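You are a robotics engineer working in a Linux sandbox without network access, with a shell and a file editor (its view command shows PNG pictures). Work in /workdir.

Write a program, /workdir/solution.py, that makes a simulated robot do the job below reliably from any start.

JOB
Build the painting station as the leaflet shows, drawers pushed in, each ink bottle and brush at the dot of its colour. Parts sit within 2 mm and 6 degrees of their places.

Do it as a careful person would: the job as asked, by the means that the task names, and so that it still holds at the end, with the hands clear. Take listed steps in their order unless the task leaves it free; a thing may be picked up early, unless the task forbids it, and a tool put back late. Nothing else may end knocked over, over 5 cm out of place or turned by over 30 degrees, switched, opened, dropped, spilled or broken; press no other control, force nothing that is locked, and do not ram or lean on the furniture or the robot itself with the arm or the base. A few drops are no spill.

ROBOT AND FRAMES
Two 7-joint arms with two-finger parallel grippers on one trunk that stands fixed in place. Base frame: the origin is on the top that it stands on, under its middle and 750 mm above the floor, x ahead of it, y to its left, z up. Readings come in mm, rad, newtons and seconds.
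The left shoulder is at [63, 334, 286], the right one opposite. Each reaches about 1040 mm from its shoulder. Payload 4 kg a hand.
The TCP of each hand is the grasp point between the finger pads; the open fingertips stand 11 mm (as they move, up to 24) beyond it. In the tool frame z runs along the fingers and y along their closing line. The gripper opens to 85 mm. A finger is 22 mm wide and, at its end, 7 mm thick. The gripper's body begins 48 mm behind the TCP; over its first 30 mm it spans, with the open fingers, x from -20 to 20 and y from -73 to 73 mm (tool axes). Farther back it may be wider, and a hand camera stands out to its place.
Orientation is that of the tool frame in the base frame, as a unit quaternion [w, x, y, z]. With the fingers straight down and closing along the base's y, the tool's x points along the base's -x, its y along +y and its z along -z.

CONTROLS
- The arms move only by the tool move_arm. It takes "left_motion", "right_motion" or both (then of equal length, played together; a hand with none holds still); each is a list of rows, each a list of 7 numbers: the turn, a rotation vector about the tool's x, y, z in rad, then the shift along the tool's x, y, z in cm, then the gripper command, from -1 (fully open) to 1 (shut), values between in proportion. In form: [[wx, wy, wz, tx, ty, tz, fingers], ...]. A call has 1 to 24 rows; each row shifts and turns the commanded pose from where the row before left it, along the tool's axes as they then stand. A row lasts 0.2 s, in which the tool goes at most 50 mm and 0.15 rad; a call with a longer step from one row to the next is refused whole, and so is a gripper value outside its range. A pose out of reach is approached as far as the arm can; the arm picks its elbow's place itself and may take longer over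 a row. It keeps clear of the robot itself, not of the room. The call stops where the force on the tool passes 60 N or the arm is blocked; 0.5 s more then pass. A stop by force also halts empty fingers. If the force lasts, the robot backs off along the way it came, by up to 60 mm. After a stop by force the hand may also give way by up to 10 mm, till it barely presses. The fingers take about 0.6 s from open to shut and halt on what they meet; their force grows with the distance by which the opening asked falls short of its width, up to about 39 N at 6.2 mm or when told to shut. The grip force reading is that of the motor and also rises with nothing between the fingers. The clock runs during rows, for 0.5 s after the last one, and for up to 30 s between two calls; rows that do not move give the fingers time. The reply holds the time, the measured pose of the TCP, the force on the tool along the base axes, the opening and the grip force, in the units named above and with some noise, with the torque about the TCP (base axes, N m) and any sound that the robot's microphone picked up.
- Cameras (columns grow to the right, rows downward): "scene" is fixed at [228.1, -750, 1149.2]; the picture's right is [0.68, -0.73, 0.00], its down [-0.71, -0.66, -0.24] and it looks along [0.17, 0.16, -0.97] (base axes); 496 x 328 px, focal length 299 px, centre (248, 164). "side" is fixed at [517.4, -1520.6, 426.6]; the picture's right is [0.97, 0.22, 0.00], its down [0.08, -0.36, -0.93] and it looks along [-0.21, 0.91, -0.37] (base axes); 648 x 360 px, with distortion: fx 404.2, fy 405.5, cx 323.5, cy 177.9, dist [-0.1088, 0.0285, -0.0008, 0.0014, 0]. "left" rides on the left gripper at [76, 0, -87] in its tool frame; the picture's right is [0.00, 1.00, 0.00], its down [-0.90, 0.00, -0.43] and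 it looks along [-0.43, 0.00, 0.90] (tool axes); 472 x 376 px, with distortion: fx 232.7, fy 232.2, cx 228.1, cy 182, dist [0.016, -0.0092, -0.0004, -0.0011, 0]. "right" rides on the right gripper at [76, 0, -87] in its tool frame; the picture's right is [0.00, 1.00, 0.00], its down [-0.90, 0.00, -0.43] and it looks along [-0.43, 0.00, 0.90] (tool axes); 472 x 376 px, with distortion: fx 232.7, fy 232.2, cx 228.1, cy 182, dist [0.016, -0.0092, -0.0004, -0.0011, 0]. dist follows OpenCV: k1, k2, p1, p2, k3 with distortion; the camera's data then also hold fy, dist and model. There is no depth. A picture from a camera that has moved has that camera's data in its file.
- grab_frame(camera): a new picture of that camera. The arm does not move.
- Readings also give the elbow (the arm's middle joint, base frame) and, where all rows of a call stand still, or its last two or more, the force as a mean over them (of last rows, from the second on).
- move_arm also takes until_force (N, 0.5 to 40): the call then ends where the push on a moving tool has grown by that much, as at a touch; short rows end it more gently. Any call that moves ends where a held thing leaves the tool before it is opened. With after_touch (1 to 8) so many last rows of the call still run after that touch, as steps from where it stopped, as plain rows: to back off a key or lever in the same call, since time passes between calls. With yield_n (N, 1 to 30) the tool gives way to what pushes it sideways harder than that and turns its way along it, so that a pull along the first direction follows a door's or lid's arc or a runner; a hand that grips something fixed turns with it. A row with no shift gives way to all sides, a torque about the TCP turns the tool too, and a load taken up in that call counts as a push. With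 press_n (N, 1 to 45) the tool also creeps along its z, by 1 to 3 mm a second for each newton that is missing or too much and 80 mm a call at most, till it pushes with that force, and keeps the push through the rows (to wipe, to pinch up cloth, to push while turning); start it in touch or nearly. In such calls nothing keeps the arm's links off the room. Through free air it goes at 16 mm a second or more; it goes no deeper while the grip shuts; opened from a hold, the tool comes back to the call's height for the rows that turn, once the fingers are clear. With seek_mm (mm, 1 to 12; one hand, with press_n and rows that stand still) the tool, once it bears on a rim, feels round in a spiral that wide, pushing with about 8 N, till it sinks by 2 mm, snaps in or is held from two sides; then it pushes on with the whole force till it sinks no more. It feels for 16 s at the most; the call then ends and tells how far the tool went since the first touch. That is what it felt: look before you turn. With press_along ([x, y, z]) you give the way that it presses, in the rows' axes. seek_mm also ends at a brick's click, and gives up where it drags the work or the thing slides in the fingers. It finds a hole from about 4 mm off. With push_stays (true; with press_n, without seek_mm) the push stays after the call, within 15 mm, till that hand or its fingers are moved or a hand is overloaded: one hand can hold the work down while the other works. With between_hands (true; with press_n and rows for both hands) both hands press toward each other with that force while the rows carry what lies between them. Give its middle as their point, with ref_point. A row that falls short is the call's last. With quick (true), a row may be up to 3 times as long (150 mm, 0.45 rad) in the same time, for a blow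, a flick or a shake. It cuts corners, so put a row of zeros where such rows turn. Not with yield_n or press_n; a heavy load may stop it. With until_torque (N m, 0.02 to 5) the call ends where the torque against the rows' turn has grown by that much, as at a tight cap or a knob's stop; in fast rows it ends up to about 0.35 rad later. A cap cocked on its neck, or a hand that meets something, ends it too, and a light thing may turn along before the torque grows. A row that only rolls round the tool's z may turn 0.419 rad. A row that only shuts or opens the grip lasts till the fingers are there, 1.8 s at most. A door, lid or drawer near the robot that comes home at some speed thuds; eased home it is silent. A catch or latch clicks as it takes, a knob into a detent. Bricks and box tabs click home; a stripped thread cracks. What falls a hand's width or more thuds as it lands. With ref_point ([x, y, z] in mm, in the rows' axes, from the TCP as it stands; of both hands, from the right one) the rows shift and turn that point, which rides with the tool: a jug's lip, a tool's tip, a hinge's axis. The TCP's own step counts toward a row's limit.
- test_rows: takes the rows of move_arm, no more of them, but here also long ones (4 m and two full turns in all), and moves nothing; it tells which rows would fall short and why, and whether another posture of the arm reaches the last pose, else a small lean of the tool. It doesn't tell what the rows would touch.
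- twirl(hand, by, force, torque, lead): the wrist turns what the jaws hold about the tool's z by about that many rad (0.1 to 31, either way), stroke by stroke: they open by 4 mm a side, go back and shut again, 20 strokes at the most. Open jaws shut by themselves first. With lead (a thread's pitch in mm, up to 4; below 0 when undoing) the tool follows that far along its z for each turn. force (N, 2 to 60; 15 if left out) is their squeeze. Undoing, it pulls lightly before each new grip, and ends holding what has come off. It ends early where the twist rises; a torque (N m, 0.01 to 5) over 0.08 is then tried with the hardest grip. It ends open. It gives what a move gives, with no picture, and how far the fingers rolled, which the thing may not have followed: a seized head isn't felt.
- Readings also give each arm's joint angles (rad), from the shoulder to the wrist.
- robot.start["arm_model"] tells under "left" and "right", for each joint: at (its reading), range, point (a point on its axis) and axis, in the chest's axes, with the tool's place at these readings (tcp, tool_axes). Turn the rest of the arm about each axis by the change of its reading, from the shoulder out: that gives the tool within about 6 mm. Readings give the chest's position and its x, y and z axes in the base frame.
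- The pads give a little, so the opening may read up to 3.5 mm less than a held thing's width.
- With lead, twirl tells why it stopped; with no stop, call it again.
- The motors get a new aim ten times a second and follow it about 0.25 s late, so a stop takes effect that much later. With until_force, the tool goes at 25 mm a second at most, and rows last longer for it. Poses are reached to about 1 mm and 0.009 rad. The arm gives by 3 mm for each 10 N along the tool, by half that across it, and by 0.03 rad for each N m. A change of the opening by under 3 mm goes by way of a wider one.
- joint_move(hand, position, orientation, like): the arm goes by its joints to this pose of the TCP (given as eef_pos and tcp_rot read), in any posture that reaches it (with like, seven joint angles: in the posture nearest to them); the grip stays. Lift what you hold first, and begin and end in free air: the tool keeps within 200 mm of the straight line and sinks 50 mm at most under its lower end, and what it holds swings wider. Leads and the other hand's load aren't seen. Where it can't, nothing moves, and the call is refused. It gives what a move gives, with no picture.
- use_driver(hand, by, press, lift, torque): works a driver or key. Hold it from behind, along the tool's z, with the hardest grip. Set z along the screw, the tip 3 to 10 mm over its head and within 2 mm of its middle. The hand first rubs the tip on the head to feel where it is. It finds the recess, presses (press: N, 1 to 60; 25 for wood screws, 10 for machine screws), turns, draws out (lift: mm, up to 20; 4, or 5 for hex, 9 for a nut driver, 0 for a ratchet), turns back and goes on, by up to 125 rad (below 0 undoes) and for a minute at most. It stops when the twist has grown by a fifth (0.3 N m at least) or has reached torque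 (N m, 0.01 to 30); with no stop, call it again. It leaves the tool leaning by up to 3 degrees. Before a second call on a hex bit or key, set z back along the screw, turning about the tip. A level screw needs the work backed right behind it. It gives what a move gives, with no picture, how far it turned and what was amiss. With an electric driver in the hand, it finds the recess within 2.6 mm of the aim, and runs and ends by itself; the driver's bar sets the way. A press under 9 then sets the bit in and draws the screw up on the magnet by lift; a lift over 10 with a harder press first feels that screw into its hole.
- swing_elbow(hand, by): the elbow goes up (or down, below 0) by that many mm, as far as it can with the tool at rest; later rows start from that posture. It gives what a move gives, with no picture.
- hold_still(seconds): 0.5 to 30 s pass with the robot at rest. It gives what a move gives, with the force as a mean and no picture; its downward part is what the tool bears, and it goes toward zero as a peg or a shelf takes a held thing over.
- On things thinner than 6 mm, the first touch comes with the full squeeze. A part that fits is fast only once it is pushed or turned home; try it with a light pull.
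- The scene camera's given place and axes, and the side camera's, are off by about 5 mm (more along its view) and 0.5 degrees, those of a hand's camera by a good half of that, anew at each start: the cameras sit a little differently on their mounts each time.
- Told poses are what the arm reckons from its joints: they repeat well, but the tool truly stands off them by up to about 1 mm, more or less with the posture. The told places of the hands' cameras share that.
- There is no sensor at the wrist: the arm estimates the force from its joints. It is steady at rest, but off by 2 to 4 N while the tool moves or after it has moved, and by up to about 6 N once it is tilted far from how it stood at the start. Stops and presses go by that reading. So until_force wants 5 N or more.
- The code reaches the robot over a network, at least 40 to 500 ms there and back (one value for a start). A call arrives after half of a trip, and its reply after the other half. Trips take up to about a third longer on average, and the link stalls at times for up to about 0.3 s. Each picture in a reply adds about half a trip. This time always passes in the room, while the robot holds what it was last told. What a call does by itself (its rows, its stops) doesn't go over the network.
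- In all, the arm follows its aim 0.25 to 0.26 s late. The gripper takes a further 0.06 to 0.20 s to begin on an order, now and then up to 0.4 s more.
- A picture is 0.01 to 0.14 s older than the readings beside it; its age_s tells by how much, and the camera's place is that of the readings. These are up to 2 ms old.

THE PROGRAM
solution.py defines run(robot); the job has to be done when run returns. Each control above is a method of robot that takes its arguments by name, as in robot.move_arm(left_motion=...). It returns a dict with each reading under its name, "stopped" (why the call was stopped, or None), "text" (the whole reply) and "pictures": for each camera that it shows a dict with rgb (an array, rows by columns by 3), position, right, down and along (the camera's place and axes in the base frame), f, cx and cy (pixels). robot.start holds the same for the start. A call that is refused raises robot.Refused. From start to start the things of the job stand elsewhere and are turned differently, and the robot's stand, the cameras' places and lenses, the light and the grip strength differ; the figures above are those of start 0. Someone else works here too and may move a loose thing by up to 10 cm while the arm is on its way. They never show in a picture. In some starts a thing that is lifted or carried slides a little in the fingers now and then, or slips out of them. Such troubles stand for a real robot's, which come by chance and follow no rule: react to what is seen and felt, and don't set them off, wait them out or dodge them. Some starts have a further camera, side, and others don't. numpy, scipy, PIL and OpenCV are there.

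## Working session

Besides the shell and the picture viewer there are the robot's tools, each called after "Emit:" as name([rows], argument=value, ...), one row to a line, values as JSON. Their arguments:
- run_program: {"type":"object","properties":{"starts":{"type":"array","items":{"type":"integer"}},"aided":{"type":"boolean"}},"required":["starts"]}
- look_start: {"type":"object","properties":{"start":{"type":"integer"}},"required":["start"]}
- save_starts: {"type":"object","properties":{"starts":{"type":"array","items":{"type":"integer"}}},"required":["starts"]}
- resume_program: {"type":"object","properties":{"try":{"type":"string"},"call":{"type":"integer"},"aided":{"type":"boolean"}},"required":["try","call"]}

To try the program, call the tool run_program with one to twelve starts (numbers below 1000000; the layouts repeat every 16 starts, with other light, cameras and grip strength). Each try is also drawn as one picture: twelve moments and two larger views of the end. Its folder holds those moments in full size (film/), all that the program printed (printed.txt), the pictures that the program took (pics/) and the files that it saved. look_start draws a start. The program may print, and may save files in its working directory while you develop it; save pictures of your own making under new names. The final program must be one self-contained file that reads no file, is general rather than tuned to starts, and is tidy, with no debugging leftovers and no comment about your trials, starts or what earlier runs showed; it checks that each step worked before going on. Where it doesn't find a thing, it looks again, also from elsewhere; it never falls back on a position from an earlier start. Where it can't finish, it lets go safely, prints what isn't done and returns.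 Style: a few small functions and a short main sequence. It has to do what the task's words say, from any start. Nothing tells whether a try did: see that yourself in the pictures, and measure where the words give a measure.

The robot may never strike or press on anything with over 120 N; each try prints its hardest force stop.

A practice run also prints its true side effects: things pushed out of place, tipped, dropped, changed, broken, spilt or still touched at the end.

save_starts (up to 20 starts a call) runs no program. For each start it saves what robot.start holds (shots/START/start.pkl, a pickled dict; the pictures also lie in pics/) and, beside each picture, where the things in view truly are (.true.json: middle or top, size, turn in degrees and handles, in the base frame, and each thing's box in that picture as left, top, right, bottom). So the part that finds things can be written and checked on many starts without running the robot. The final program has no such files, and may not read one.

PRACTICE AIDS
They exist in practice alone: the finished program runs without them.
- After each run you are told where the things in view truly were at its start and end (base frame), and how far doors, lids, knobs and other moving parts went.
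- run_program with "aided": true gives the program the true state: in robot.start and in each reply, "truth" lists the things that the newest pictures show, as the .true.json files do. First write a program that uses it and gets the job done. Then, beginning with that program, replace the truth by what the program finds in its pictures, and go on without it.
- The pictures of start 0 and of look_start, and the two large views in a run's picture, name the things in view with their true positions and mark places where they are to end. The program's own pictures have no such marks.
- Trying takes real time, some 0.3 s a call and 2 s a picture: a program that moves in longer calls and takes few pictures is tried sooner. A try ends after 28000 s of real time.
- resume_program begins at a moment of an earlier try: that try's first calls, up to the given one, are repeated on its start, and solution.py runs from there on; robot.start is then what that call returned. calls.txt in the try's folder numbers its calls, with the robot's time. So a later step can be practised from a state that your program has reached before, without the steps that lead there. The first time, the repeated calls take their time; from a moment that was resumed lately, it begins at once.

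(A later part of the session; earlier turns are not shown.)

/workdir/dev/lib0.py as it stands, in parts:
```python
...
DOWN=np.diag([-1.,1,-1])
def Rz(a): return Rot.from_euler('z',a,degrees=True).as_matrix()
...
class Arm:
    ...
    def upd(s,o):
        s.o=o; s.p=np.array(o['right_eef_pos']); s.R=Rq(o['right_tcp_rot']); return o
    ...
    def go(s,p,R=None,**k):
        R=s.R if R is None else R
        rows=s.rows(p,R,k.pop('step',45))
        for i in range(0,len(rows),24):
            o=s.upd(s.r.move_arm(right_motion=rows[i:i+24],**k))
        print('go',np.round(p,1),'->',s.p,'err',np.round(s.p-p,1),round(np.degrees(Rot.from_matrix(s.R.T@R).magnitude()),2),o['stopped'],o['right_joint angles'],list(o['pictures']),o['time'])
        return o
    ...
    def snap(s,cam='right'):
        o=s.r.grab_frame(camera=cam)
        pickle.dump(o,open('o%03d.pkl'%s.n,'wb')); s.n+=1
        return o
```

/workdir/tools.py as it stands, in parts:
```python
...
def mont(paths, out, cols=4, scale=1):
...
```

View /workdir/v/a.png

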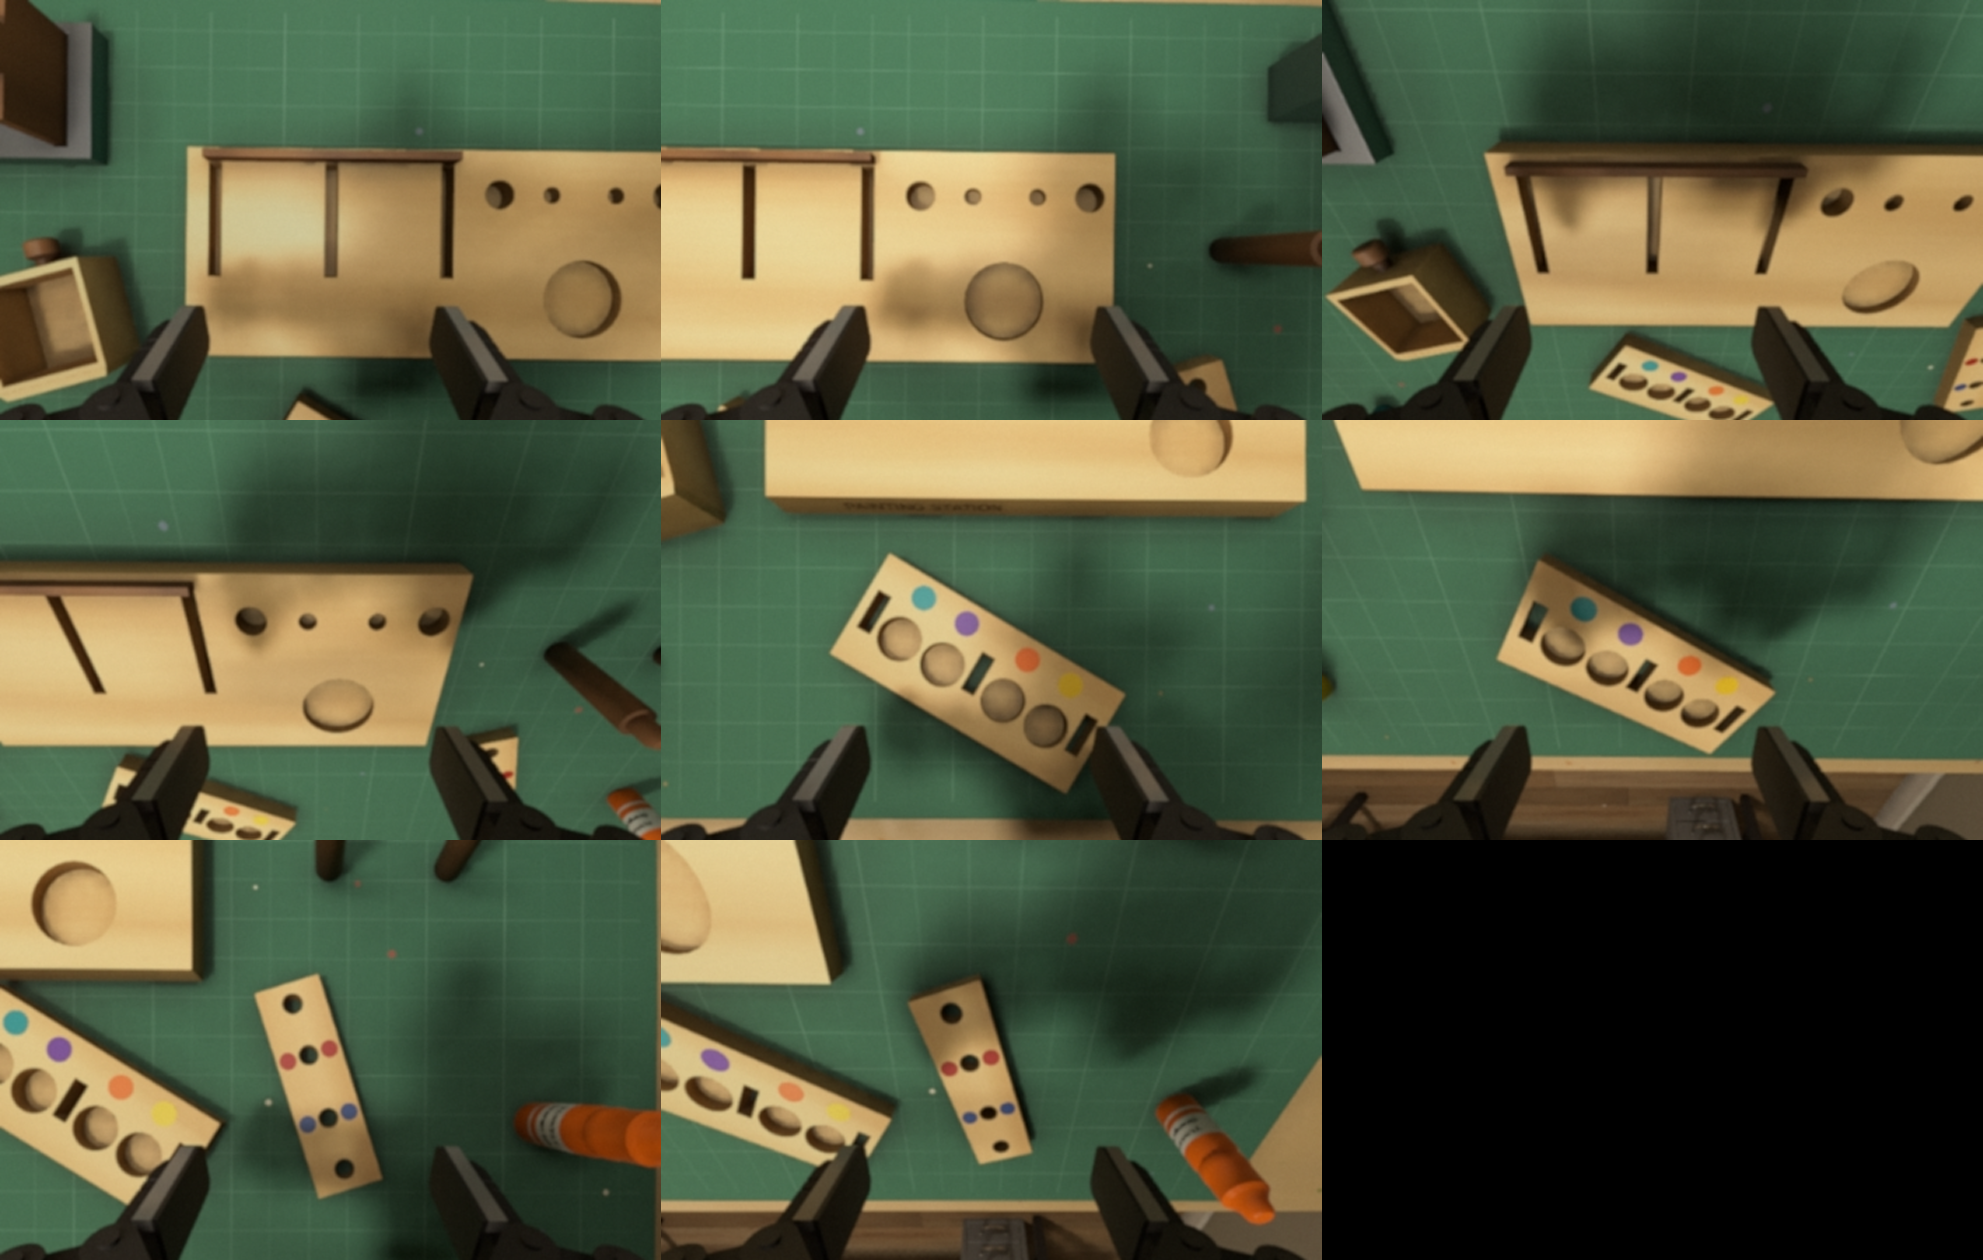

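View /workdir/v/b.png

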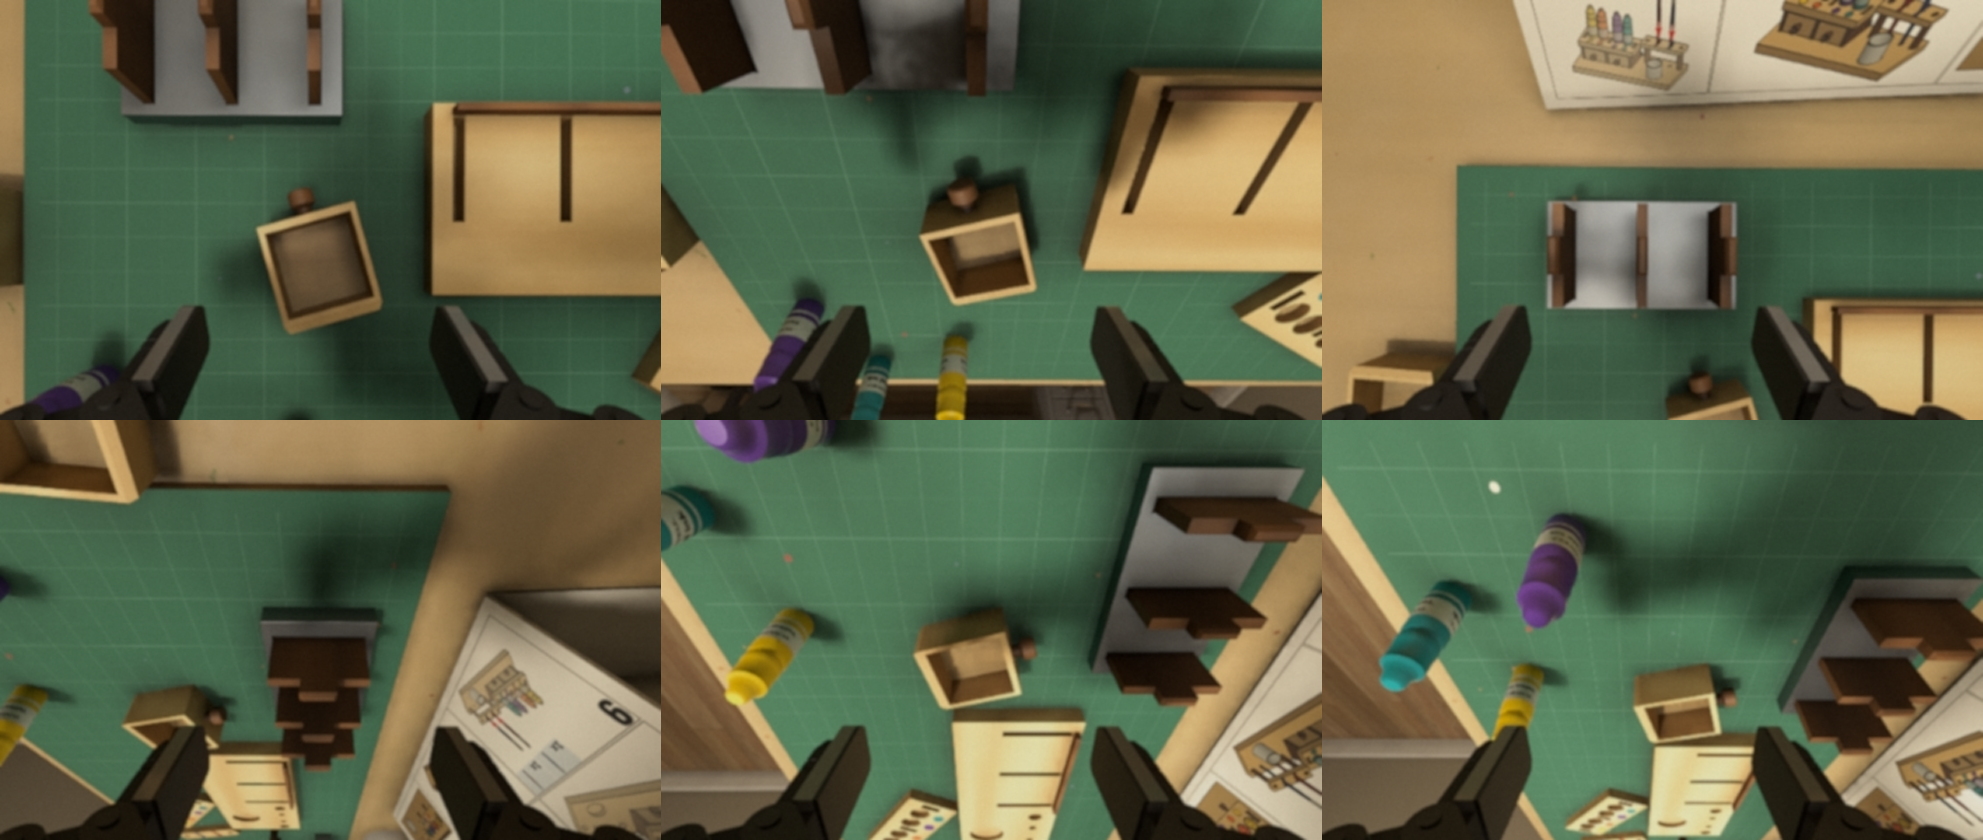

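View /workdir/v/c.png

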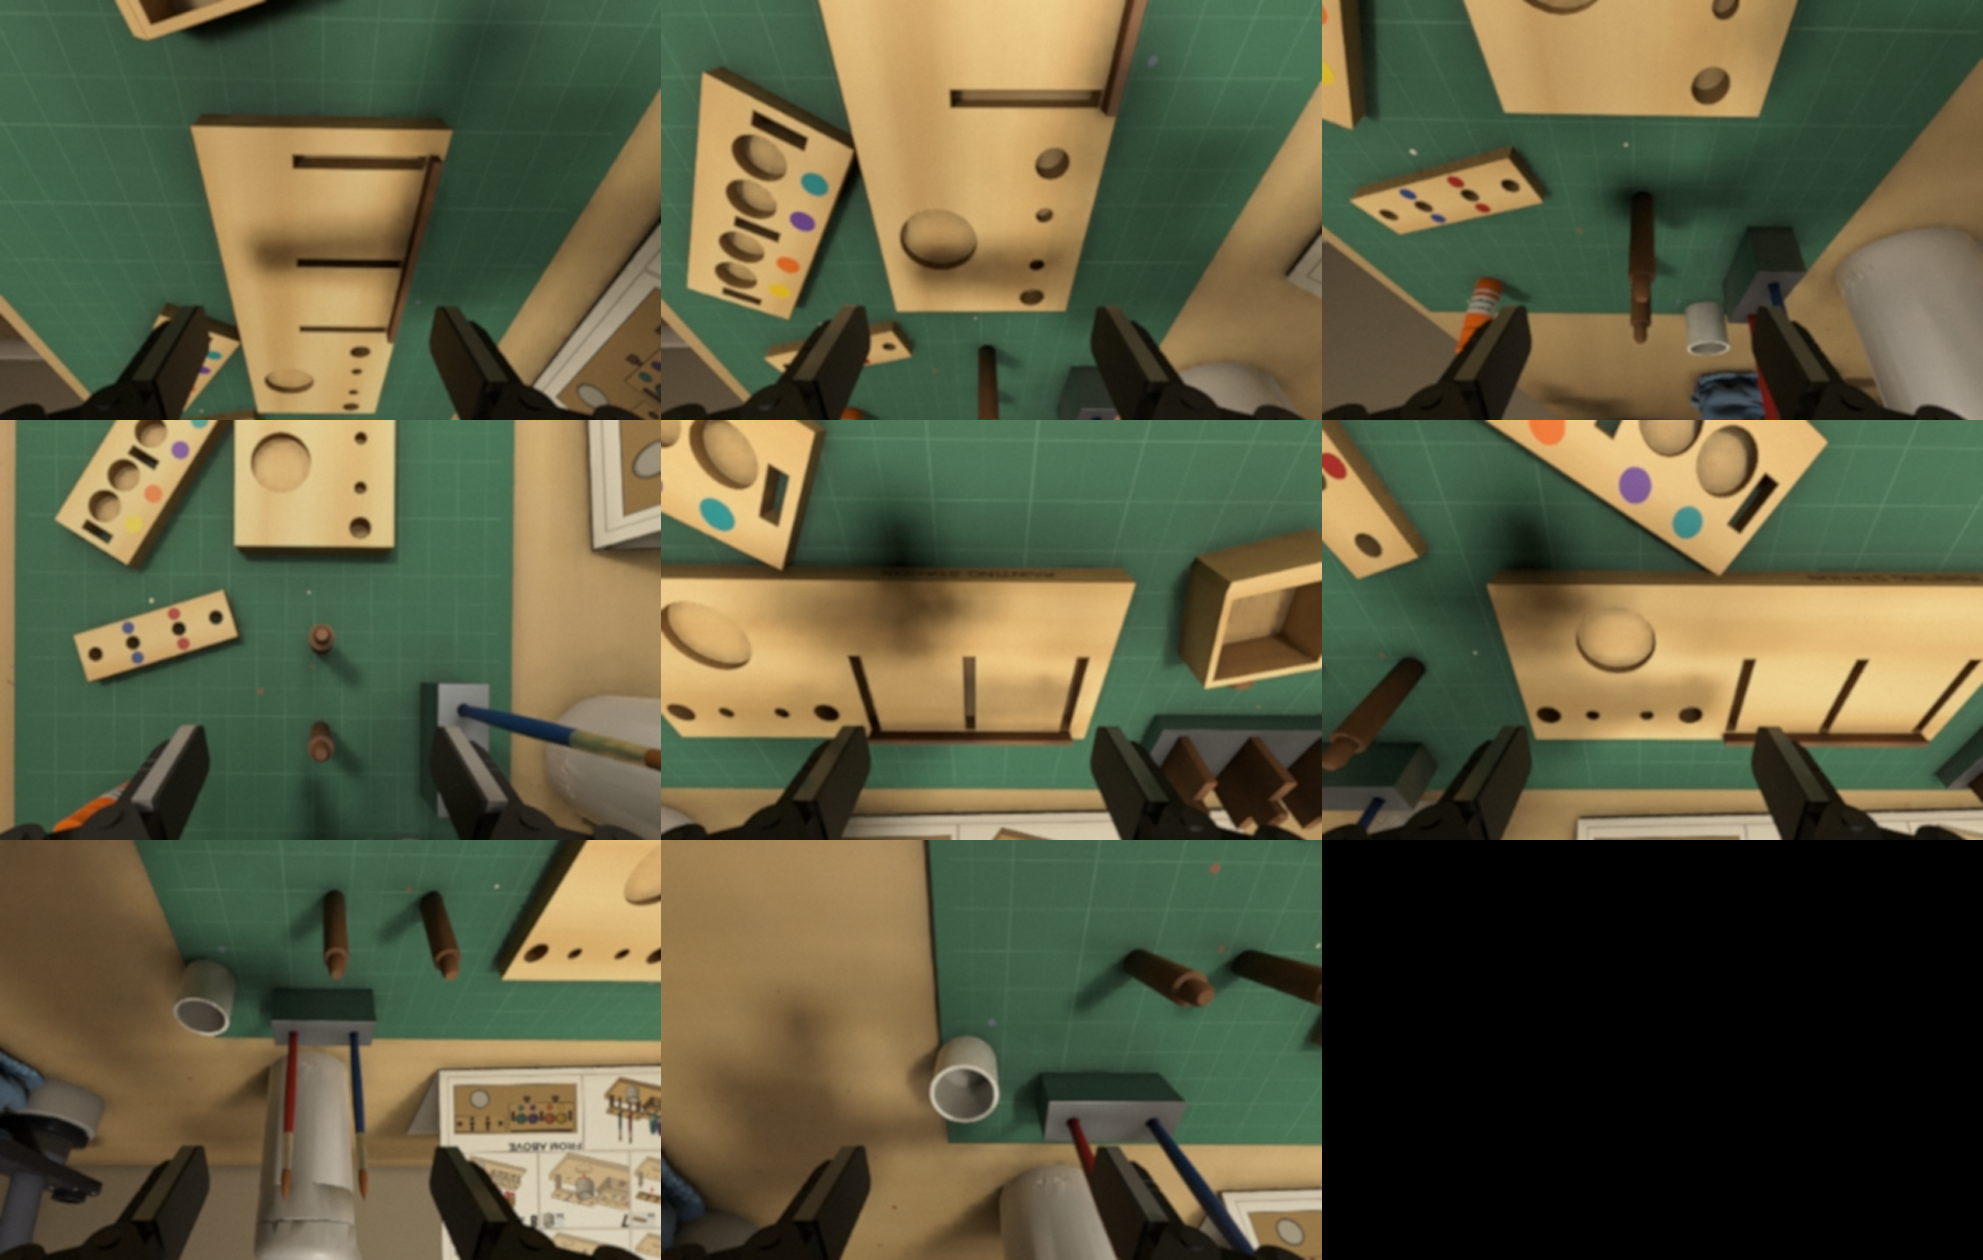

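```bash
cd /workdir
cat > dev/v0.py <<'E'
import numpy as np, cv2, pickle
from scipy.spatial.transform import Rotation
from scipy.ndimage import map_coordinates
from scipy.optimize import least_squares
def load(run,i): return pickle.load(open(f'/workdir/runs/{run}/o{i:03d}.pkl','rb'))['pictures']['right']
def cam(p,c=np.zeros(6)):
    R=np.array([p['right'],p['down'],p['along']]).T; U,_,V=np.linalg.svd(R); R=U@V
    return R@Rotation.from_rotvec(c[3:6]).as_matrix(), np.array(p['position'])+R@c[:3]
def proj(p,X,c=np.zeros(6),d=np.zeros(3)):
    R,o=cam(p,c); Y=(X-o-d)@R; x=Y[...,0]/Y[...,2]; y=Y[...,1]/Y[...,2]
    k1,k2,p1,p2,k3=p['dist']; r=x*x+y*y; f=1+r*(k1+r*(k2+r*k3))
    return np.stack([p['f']*(x*f+2*p1*x*y+p2*(r+2*x*x))+p['cx'],p['fy']*(y*f+p1*(r+2*y*y)+2*p2*x*y)+p['cy']],-1)
def samp(p,uv):
    return cv2.remap(p['rgb'].astype(np.float32),uv[...,0].astype(np.float32),uv[...,1].astype(np.float32),cv2.INTER_CUBIC)
def match(p,X,T,c,d,L=5):
    uv=proj(p,X,c,d); t=proj(p,X+T*.5,c,d)-uv; t/=np.linalg.norm(t,axis=1)[:,None]; n=t[:,::-1]*[1,-1]
    s=np.arange(-L,L+.01,.25); pr=samp(p,uv[:,None]+n[:,None]*s[None,:,None])
    g=np.linalg.norm(pr[:,4:]-pr[:,:-4],axis=2); s=s[2:-2]; k=g.argmax(1); ok=(k>0)&(k<len(s)-1)&(g.max(1)>12)
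    ok&=(uv[:,0]>8)&(uv[:,0]<464)&(uv[:,1]>8)&(uv[:,1]<212)|(uv[:,0]>160)&(uv[:,0]<300)&(uv[:,1]>8)&(uv[:,1]<330)
    k=np.clip(k,1,len(s)-2); i=np.arange(len(k)); a,b,e=g[i,k-1],g[i,k],g[i,k+1]
    off=s[k]+.25*.5*(a-e)/np.minimum(a-2*b+e,-1e-6)
    return ok,uv+n*off[:,None],n
def rect(cx,cy,w,h,z,n=20):
    t=(np.arange(n)+.5)/n*.9-.45; X=[];T=[]
    for s in(-1,1):
        X+=[np.c_[cx+t*w,cy+s*h/2+0*t,z+0*t],np.c_[cx+s*w/2+0*t,cy+t*h,z+0*t]]; T+=[np.tile([1.,0,0],(n,1)),np.tile([0,1.,0],(n,1))]
    return np.vstack(X),np.vstack(T)
def circ(cx,cy,dm,z,n=24):
    a=np.arange(n)*2*np.pi/n
    return np.c_[cx+dm/2*np.cos(a),cy+dm/2*np.sin(a),z+0*a],np.c_[-np.sin(a),np.cos(a),0*a]
E
cat > dev/m1.py <<'E'
from v0 import *
np.set_printoptions(precision=2,suppress=True,linewidth=160)
ids=[0,1,2,3,4,6,8,14,15,17,18,19]
ps=[load('005_start1',i) for i in ids]
Rb=Rotation.from_euler('z',90,degrees=True).as_matrix(); ob=np.array([275,-600,0.])
def model(q):
    X,T=rect(0,0,252+q[0],104+q[0],25+q[1],40); keep=~((X[:,1]>50)&(X[:,0]<14))
    return X[keep]@Rb.T+ob,T[keep]@Rb.T
x=np.zeros(8+3*len(ps))
for L in(9,6,3,2,2):
    X,T=model(x[6:8]); M=[match(p,X,T,x[:6],x[8+3*i:11+3*i],L) for i,p in enumerate(ps)]
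    def res(x):
        X,T=model(x[6:8])
        return np.concatenate([((proj(p,X,x[:6],x[8+3*i:11+3*i])-m[1])*m[2]).sum(1)[m[0]] for i,(p,m) in enumerate(zip(ps,M))]+[x[8:]*(1.5 if L>4 else .7)])
    r=least_squares(res,x,loss='cauchy',f_scale=.5); x=r.x
    print(L,x[:3],np.degrees(x[3:6]),x[6:8],np.median(abs(r.fun)))
print(x[8:].reshape(-1,3))
np.save('/workdir/dev/c005.npy',x)
def ortho(p,z,d,u0,u1,v0,v1,s=6):
    u,v=np.meshgrid(np.arange(u0*s,u1*s+1)/s,np.arange(v1*s,v0*s-1,-1)/s)
    return samp(p,proj(p,np.stack([u,v,z+0*u],-1)@Rb.T+ob,x[:6],d))
im=np.hstack([ortho(ps[0],25+x[7],x[8:11],-130,-20,-56,56),ortho(ps[1],25+x[7],x[11:14],-20,130,-56,56)[:,1:]]).clip(0,255).astype(np.uint8)
for u in range(-130,131,10): cv2.line(im,((u+130)*6,0),((u+130)*6,12),(255,255,255)); cv2.putText(im,str(u),((u+130)*6-10,22),0,.35,(255,255,255))
for v in range(-50,51,10): cv2.line(im,(0,(56-v)*6),(12,(56-v)*6),(255,255,255))
cv2.imwrite('/workdir/v/a.png',im[...,::-1])
E
cd dev; python3 m1.py
```

```text
9 [-0.1  -0.35 -2.56] [-0.21  0.31 -0.42] [ 0.65 -1.15] 0.07674715207063779
6 [-0.13 -0.35 -2.4 ] [-0.2   0.3  -0.42] [ 0.64 -1.26] 0.07981878967499129
3 [-0.08 -0.22 -2.47] [-0.18  0.3  -0.42] [ 0.72 -1.31] 0.07377309021069317
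2 [-0.04 -0.17 -2.49] [-0.17  0.29 -0.43] [ 0.72 -1.3 ] 0.07581147834192706
2 [-0.01 -0.17 -2.54] [-0.17  0.28 -0.43] [ 0.75 -1.28] 0.07690367676449268
[[ 0.03 -0.05 -0.06]
 [-0.15 -0.19 -0.18]
 [-0.28  0.56 -0.14]
 [-0.48  0.31  0.15]
 [-0.36 -0.03 -0.69]
 [-0.06  0.12 -0.02]
 [ 0.03 -0.25 -0.08]
 [-0.01  0.64 -0.08]
 [ 0.18  0.76  0.01]
 [ 1.15  0.84  0.3 ]
 [ 0.01 -0.63  0.18]
 [ 0.51  0.11  1.08]]
```

View /workdir/v/a.png

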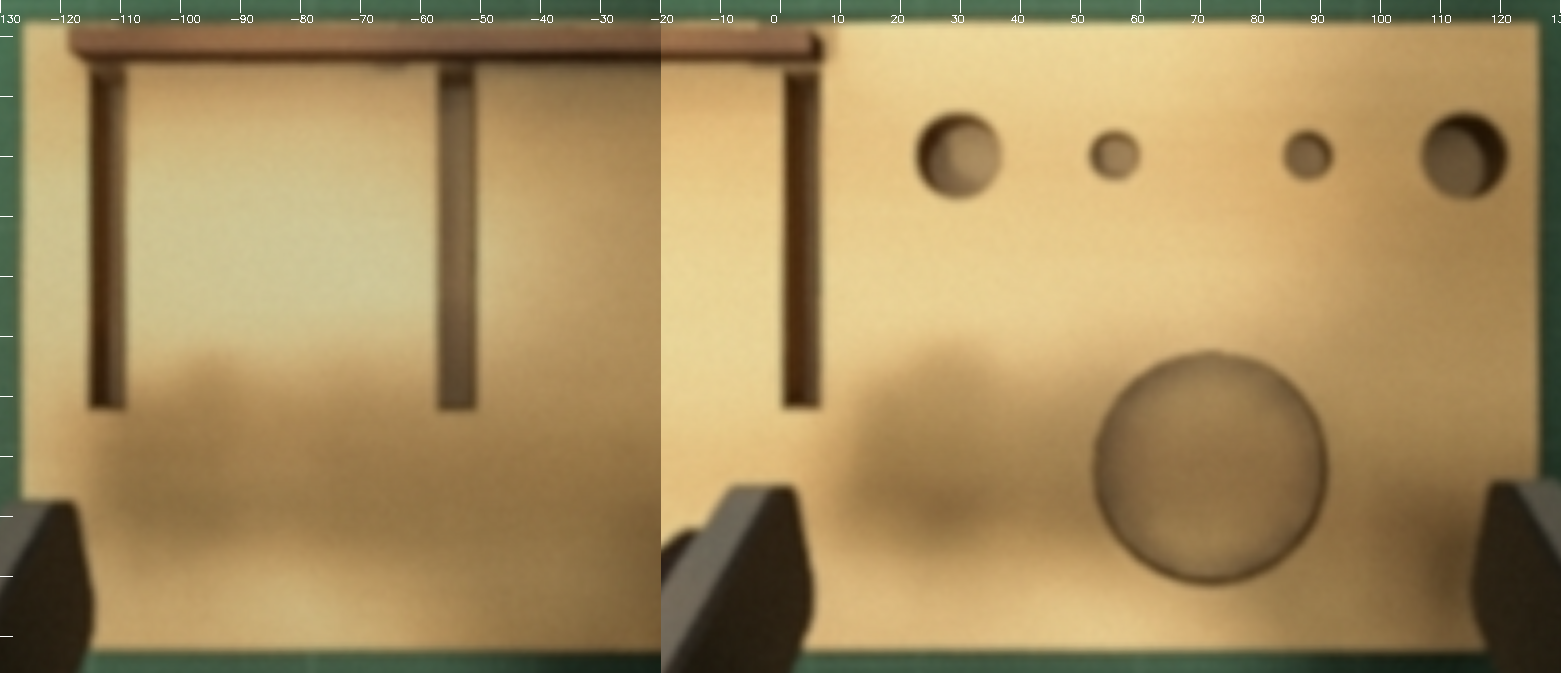

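```bash
cd /workdir/dev; cat > m2.py <<'E'
import v0
from v0 import *
np.set_printoptions(precision=2,suppress=True,linewidth=160)
ids=[0,1,2,3,4,6,8,14,15,17,18,19]
Rb=Rotation.from_euler('z',90,degrees=True).as_matrix(); ob=np.array([275,-600,0.])
def model(q):
    X,T=rect(0,0,252+q[0],104+q[2],25+q[1],40); keep=~((X[:,1]>50)&(X[:,0]<14))
    return X[keep]@Rb.T+ob,T[keep]@Rb.T
for gam in (1,2.2):
  ps=[load('005_start1',i) for i in ids]
  for p in ps: p['rgb']=255*(p['rgb']/255.)**gam
  x=np.zeros(9+3*len(ps))
  for L in(9,6,3,2,2):
    X,T=model(x[6:9]); M=[match(p,X,T,x[:6],x[9+3*i:12+3*i],L) for i,p in enumerate(ps)]
    def res(x):
        X,T=model(x[6:9])
        return np.concatenate([((proj(p,X,x[:6],x[9+3*i:12+3*i])-m[1])*m[2]).sum(1)[m[0]] for i,(p,m) in enumerate(zip(ps,M))]+[x[9:]*(1.5 if L>4 else .7)])
    r=least_squares(res,x,loss='cauchy',f_scale=.5); x=r.x
  print(gam,x[:3],np.degrees(x[3:6]),x[6:9],np.median(abs(r.fun)))
  def feat(name,f,q0,vs):
    q=np.array(q0,float)
    for L in (2.5,2,1.5):
        X,T=f(q); M=[match(ps[i],X@Rb.T+ob,T@Rb.T,x[:6],x[9+3*i:12+3*i],L) for i in vs]
        def res(q):
            X,T=f(q)
            return np.concatenate([((proj(ps[i],X@Rb.T+ob,x[:6],x[9+3*i:12+3*i])-m[1])*m[2]).sum(1)[m[0]] for i,m in zip(vs,M)]+[(q-q0)*.02])
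        q=least_squares(res,q,loss='cauchy',f_scale=.3).x
    print(name,q)
  z=25+x[7]
  for u,vs in((-112,[0,2,6,7,10]),(-54,[0,1,2,3,6,7,10]),(4,[0,1,2,3,8,10,11])): feat('slot',lambda q:rect(*q,z),[u,16,6.5,56.5],vs)
  for u,v,d in((30,30,15),(114,30,15),(56,30,9),(88,30,9),(72,-22,39)): feat('hole',lambda q:circ(*q,z),[u,v,d],[1,3,8,9,11])
  feat('ledge',lambda q:rect(*q),[-54,48,122,5,33],[0,2,3,7,8,10,11])
  feat('pot floor',lambda q:circ(72,-22,39,q[0]),[17],[0,4,5])
np.save('/workdir/dev/c005.npy',x)
print(x[9:].reshape(-1,3).T)
def ortho(i,z,o,yaw,w,h,s=6,d=np.zeros(3)):
    u,v=np.meshgrid(np.arange(-w*s,w*s+1)/s,np.arange(h*s,-h*s-1,-1)/s); p=load('005_start1',i)
    im=samp(p,proj(p,np.stack([u,v,z+0*u],-1)@Rotation.from_euler('z',yaw,degrees=True).as_matrix().T+o,x[:6],d)).clip(0,255).astype(np.uint8)
    for u in range(-w,w+1,10): cv2.line(im,((u+w)*s,0),((u+w)*s,12),(255,255,255)); cv2.putText(im,str(u),((u+w)*s-10,22),0,.35,(255,255,255))
    for v in range(-h,h+1,10): cv2.line(im,(0,(h-v)*s),(12,(h-v)*s),(255,255,255)); cv2.putText(im,str(v),(14,(h-v)*s+3),0,.35,(255,255,255))
    return np.ascontiguousarray(im[...,::-1])
import sys; sys.path.append('..')
from tools import mont
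mont([ortho(4,21,[409,-627,0],-121,70,40),ortho(6,19,[381,-415,0],18,70,40),ortho(8,39,[305,-789,0],-74-90,70,40),ortho(10,67,[195,-835,0],90,70,40)],'/workdir/v/a.png',2)
E
python3 m2.py
```

```text
1 [-0.   -0.21 -2.25] [-0.16  0.28 -0.43] [ 0.28 -1.38  0.6 ] 0.07565198635326048
slot [-111.86   16.12    5.97   56.22]
slot [-53.76  15.87   6.67  55.76]
slot [ 3.51 16.09  6.08 56.29]
hole [29.64 30.13 14.16]
hole [113.8   30.05  13.98]
hole [55.7  30.14  7.95]
hole [87.78 30.07  7.68]
hole [ 71.64 -21.97  39.1 ]
ledge [-53.71  47.2  124.17   3.93  31.4 ]
pot floor [18.06]
2.2 [ 0.03 -0.52 -1.89] [-0.25  0.27 -0.43] [-0.41 -1.6  -0.07] 0.06856961608725129
slot [-111.85   15.69    6.67   56.22]
slot [-53.76  16.55   6.99  57.95]
slot [ 3.63 16.59  6.67 58.  ]
hole [29.69 30.06 14.75]
hole [113.81  30.03  14.67]
hole [55.72 30.08  8.5 ]
hole [87.79 30.06  8.48]
hole [ 71.7  -22.02  39.46]
ledge [-53.98  47.23 123.24   3.96  31.8 ]
pot floor [17.54]
[[ 0.1  -0.04 -0.22 -0.43 -0.62 -0.18  0.1  -0.    0.21  1.11  0.    0.45]
 [ 0.12 -0.31  0.68  0.2   0.04 -0.2  -0.03  0.74  0.61  0.83 -0.48  0.03]
 [-0.13 -0.24 -0.25  0.08 -0.6   0.14  0.   -0.11 -0.06  0.68  0.17  0.99]]
```

View /workdir/v/a.png

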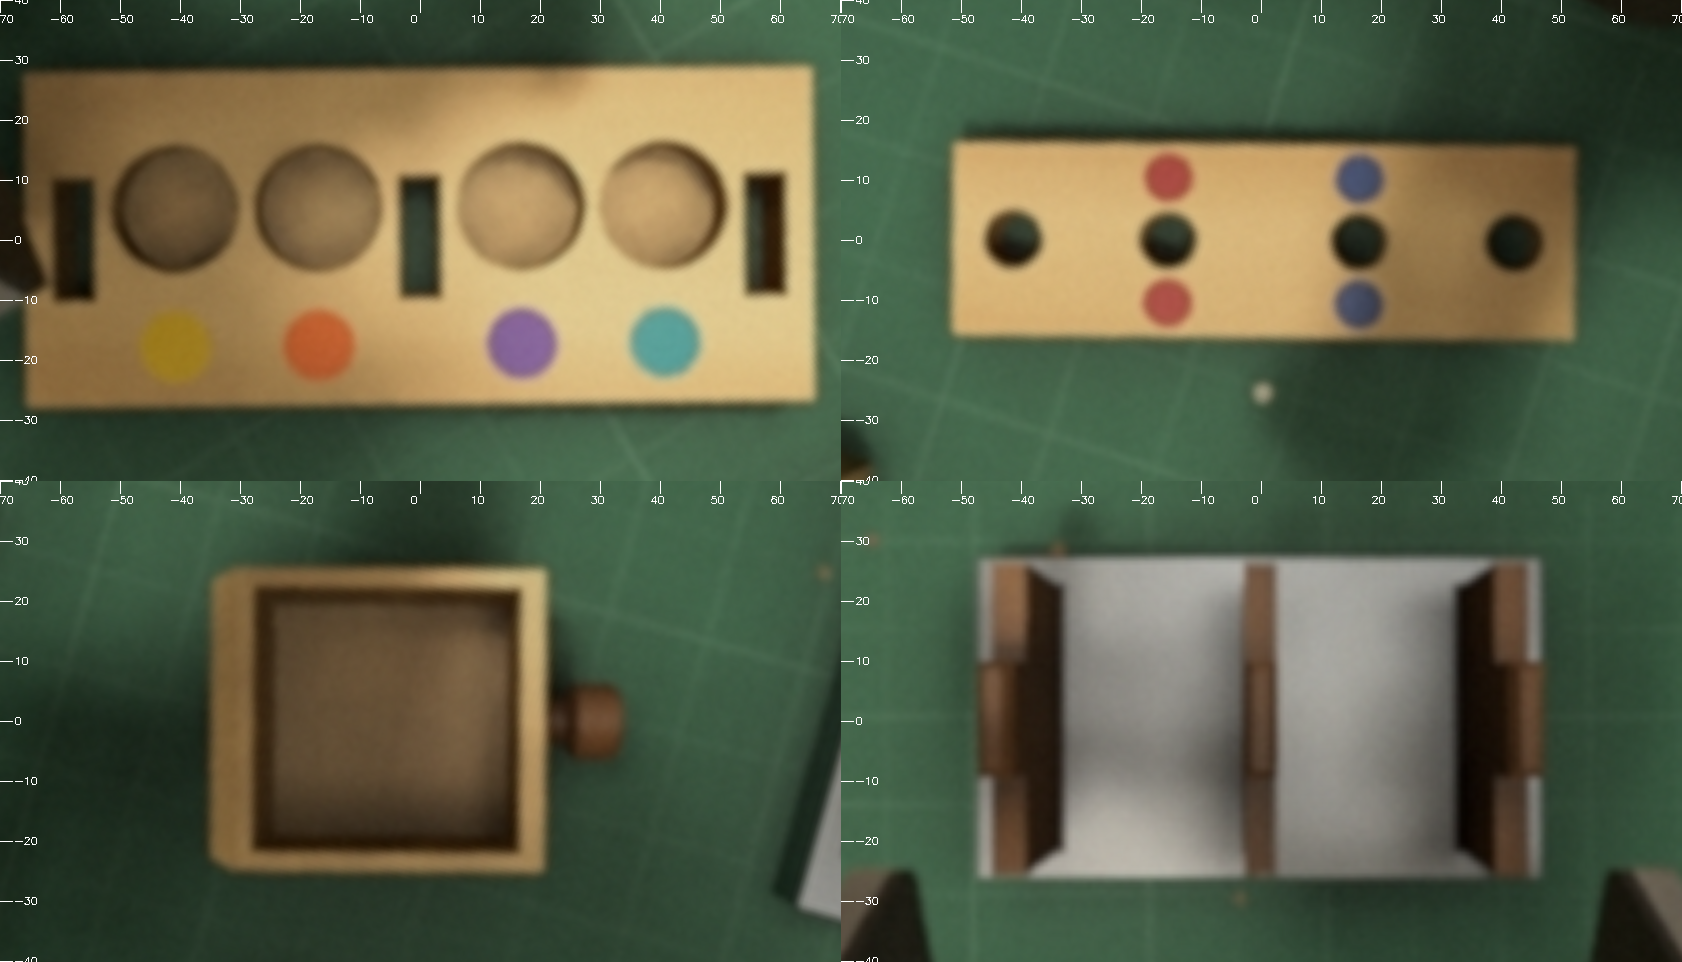

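```bash
cd /workdir
cat dev/lib0.py > solution.py; sed -i "s/        print('go'/        if o['stopped'] or np.linalg.norm(s.p-p)>3: print('go'/" solution.py; cat >> solution.py <<'E'
def run(robot):
    np.set_printoptions(precision=2,suppress=True)
    a=Arm(robot)
    def show(n,o): print(n,o['time'],o['right_eef_pos'],o['right_tcp_rot'],o['right_ft_force'],o['right_width'],o['right_finger_force'],o['stopped'])
    def row(x=0,y=0,z=0,w=(0,0,0),n=1,**k):
        return a.upd(robot.move_arm(right_motion=[[*w,x/10,y/10,z/10,a.grip]]*n,**k))
    a.go(a.p+[0,0,80]); a.go([350,-700,300],DOWN); a.go([350,-700,300],Rz(90)@DOWN); R=Rz(180)@DOWN; a.go([350,-700,300],R)
    t=robot.test_rows(right_motion=[[0,0,0,0,0,20,-1],[0,0,0,20,45,0,-1],[0,0,0,-20,-45,0,-1]]); print({k:v for k,v in t.items()})
    show('arrive',a.go([260,-600,120],R)); print({k:v for k,v in a.o.items() if k not in('text','truth')})
    for i in range(3):
        p=a.snap()['pictures']['right']; print(p['position'],p['along'],p['age_s'])
    show('hold',a.upd(robot.hold_still(seconds=1)))
    for i in range(3): show('zero',row())
    for i in range(4): show('x+.2',row(x=.2))
    for i in range(4): show('x-.2',row(x=-.2))
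    for i in range(3): show('y+.5',row(y=.5))
    for i in range(3): show('y-.5',row(y=-.5))
    for i in range(3): show('z+1',row(z=1))
    for i in range(3): show('w+.005',row(w=(0,0,.005)))
    for i in range(3): show('w+.005',row(w=(.005,0,0)))
    for i in range(3): show('goto',a.go([260,-600,120],R))
    for g in (-.5,0,.5,.8,1,-1):
        a.grip=g; show('grip %s'%g,row()); a.snap()
    a.grip=1; row()
    for xy in ([300,-620],[360,-720],[300,-1060+90]):
        if xy[1]<-900: xy=[150,-1000]
        a.go([*xy,120],R); a.go([*xy,60],R)
        show('touch',row(z=4,n=12,until_force=6)); print(a.o['text'][-300:] if xy[0]==300 else '')
        show('hold',a.upd(robot.hold_still(seconds=.5)))
        for i in range(6):
            row(z=-.5); show('back',a.upd(robot.hold_still(seconds=.5)))
        a.go([*xy,120],R)
E
```

```text
(no output)
```

Emit:
run_program(starts=[1], aided=true)

```text
start 1: the program ran to its end; ended at 124 s after 103 calls; force stops 0; side effects: none; picture: runs/006_start1/film.png
truly, at the start (base frame, mm): station base middle [275.0, -600.0, 21.0], turned 90.0 degrees; station upright middle [195.0, -880.0, 40.0], turned 90.0 degrees; station upright middle [195.0, -835.0, 40.0], turned 90.0 degrees; station upright middle [195.0, -790.0, 40.0], turned 90.0 degrees; bottle deck middle [409.0, -627.0, 15.0], turned -121.0 degrees; little drawer middle [301.0, -990.0, 15.0], turned 85.0 degrees; little drawer middle [305.0, -789.0, 24.0], turned -74.0 degrees; rail post middle [270.0, -410.0, 43.0], turned 90.0 degrees; rail post middle [270.0, -350.0, 43.0], turned 90.0 degrees; brush rail middle [381.0, -415.0, 14.0], turned 18.0 degrees; water pot middle [207.0, -256.0, 29.0], turned -12.0 degrees; yellow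 ink bottle middle [423.0, -808.0, 45.0], turned 175.0 degrees; orange ink bottle middle [399.0, -305.0, 45.0], turned -9.0 degrees; purple ink bottle middle [379.0, -912.0, 45.0], turned -50.0 degrees; teal ink bottle middle [451.0, -875.0, 45.0], turned -131.0 degrees; red mop brush middle [185.0, -321.0, 94.0], turned 90.0 degrees
truly, at the end (base frame, mm): station base middle [275.0, -600.0, 21.0], turned 90.0 degrees; station upright middle [195.0, -880.0, 40.0], turned 90.0 degrees; station upright middle [195.0, -835.0, 40.0], turned 90.0 degrees; station upright middle [195.0, -790.0, 40.0], turned 90.0 degrees; bottle deck middle [409.0, -627.0, 15.0], turned -120.0 degrees; little drawer middle [301.0, -990.0, 15.0], turned 85.0 degrees; little drawer middle [305.0, -789.0, 24.0], turned -74.0 degrees; rail post middle [270.0, -410.0, 43.0], turned 90.0 degrees; rail post middle [270.0, -350.0, 43.0], turned 90.0 degrees; brush rail middle [381.0, -415.0, 14.0], turned 18.0 degrees; water pot middle [207.0, -256.0, 29.0], turned -12.0 degrees; yellow ink bottle middle [423.0, -808.0, 45.0], turned 175.0 degrees; orange ink bottle middle [399.0, -305.0, 45.0], turned -9.0 degrees; purple ink bottle middle [379.0, -912.0, 45.0], turned -50.0 degrees; teal ink bottle middle [451.0, -875.0, 45.0], turned -131.0 degrees; red mop brush middle [185.0, -321.0, 94.0], turned 90.0 degrees
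ol changed by as much as was asked; the commanded pose now lies on the row's line, as far along as the tool got
hold 63.4 [299.6, -620.5, 49.2] [0.001, 1.0, 0.001, 0.0] [-0.6, -1.0, 1.2] 0.0 27.9 None
back 65.8 [299.6, -620.5, 49.2] [0.001, 1.0, 0.001, 0.0] [-0.7, -0.9, 1.1] 0.0 28.1 None
back 68.0 [299.4, -620.6, 50.2] [0.001, 1.0, 0.001, 0.0] [0.1, -1.0, 0.5] 0.0 27.7 None
back 70.3 [299.4, -620.6, 50.2] [0.001, 1.0, 0.001, 0.0] [0.0, -1.1, 0.5] 0.0 28.1 None
back 72.6 [299.5, -620.5, 51.1] [0.001, 1.0, 0.001, 0.0] [0.3, -1.2, 0.8] 0.0 28.0 None
back 74.9 [299.5, -620.5, 51.1] [0.001, 1.0, 0.001, 0.0] [0.1, -1.1, 1.0] 0.0 27.9 None
back 77.2 [299.6, -620.6, 52.1] [0.001, 1.0, 0.001, 0.0] [-0.5, 0.1, 1.2] 0.0 28.3 None
touch 83.5 [359.3, -719.8, 33.4] [0.0, 1.0, 0.001, -0.001] [-0.9, 0.1, 2.9] 0.0 29.0 stopped in row 9 (right hand): the force on the tool changed by as much as was asked; the commanded pose now lies on the row's line, as far along as the tool got

hold 84.8 [359.4, -720.0, 33.4] [0.0, 1.0, 0.001, -0.001] [-0.9, -0.1, 1.7] 0.0 28.8 None
back 87.1 [359.4, -720.0, 33.4] [0.0, 1.0, 0.001, -0.001] [-0.8, -0.5, 1.5] 0.0 29.1 None
back 89.4 [359.5, -720.0, 34.3] [0.0, 1.0, 0.001, -0.001] [0.3, -0.2, -0.3] 0.0 28.1 None
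back 91.6 [359.5, -720.0, 34.3] [0.0, 1.0, 0.001, -0.001] [-0.1, -0.1, -0.3] 0.0 28.2 None
back 93.9 [359.6, -719.9, 35.2] [0.0, 1.0, 0.001, -0.001] [0.1, 0.5, -0.3] 0.0 28.0 None
back 96.2 [359.6, -719.9, 35.2] [0.0, 1.0, 0.001, -0.001] [0.0, 0.6, 0.1] 0.0 28.4 None
back 98.5 [359.6, -720.0, 36.3] [0.0, 1.0, 0.001, -0.001] [-0.3, 0.6, 0.0] 0.0 28.1 None
touch 106.8 [150.7, -1001.8, 24.7] [0.002, 1.0, -0.003, 0.0] [-1.7, 0.0, 2.3] 0.0 28.2 stopped in row 11 (right hand): the force on the tool changed by as much as was asked; the commanded pose now lies on the row's line, as far along as the tool got

hold 108.1 [150.8, -1001.9, 24.8] [0.002, 1.0, -0.003, 0.0] [-1.6, -0.6, 1.5] 0.0 27.9 None
back 110.3 [150.8, -1001.9, 24.8] [0.002, 1.0, -0.003, 0.0] [-1.4, -0.5, 1.3] 0.0 27.7 None
back 112.7 [150.7, -1001.9, 25.5] [0.002, 1.0, -0.003, 0.0] [-1.9, -0.9, 0.2] 0.0 28.7 None
back 114.9 [150.7, -1001.9, 25.5] [0.002, 1.0, -0.003, 0.0] [-1.9, -0.7, 0.2] 0.0 28.3 None
back 117.2 [150.9, -1001.9, 26.5] [0.002, 1.0, -0.003, 0.0] [-1.4, -0.8, 0.5] 0.0 27.9 None
back 119.5 [150.9, -1001.9, 26.5] [0.002, 1.0, -0.003, 0.0] [-1.1, -0.5, 0.4] 0.0 27.2 None
back 122.0 [150.4, -1000.8, 27.5] [0.002, 1.0, -0.003, 0.0] [-1.3, -0.3, 0.6] 0.0 28.2 None
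```

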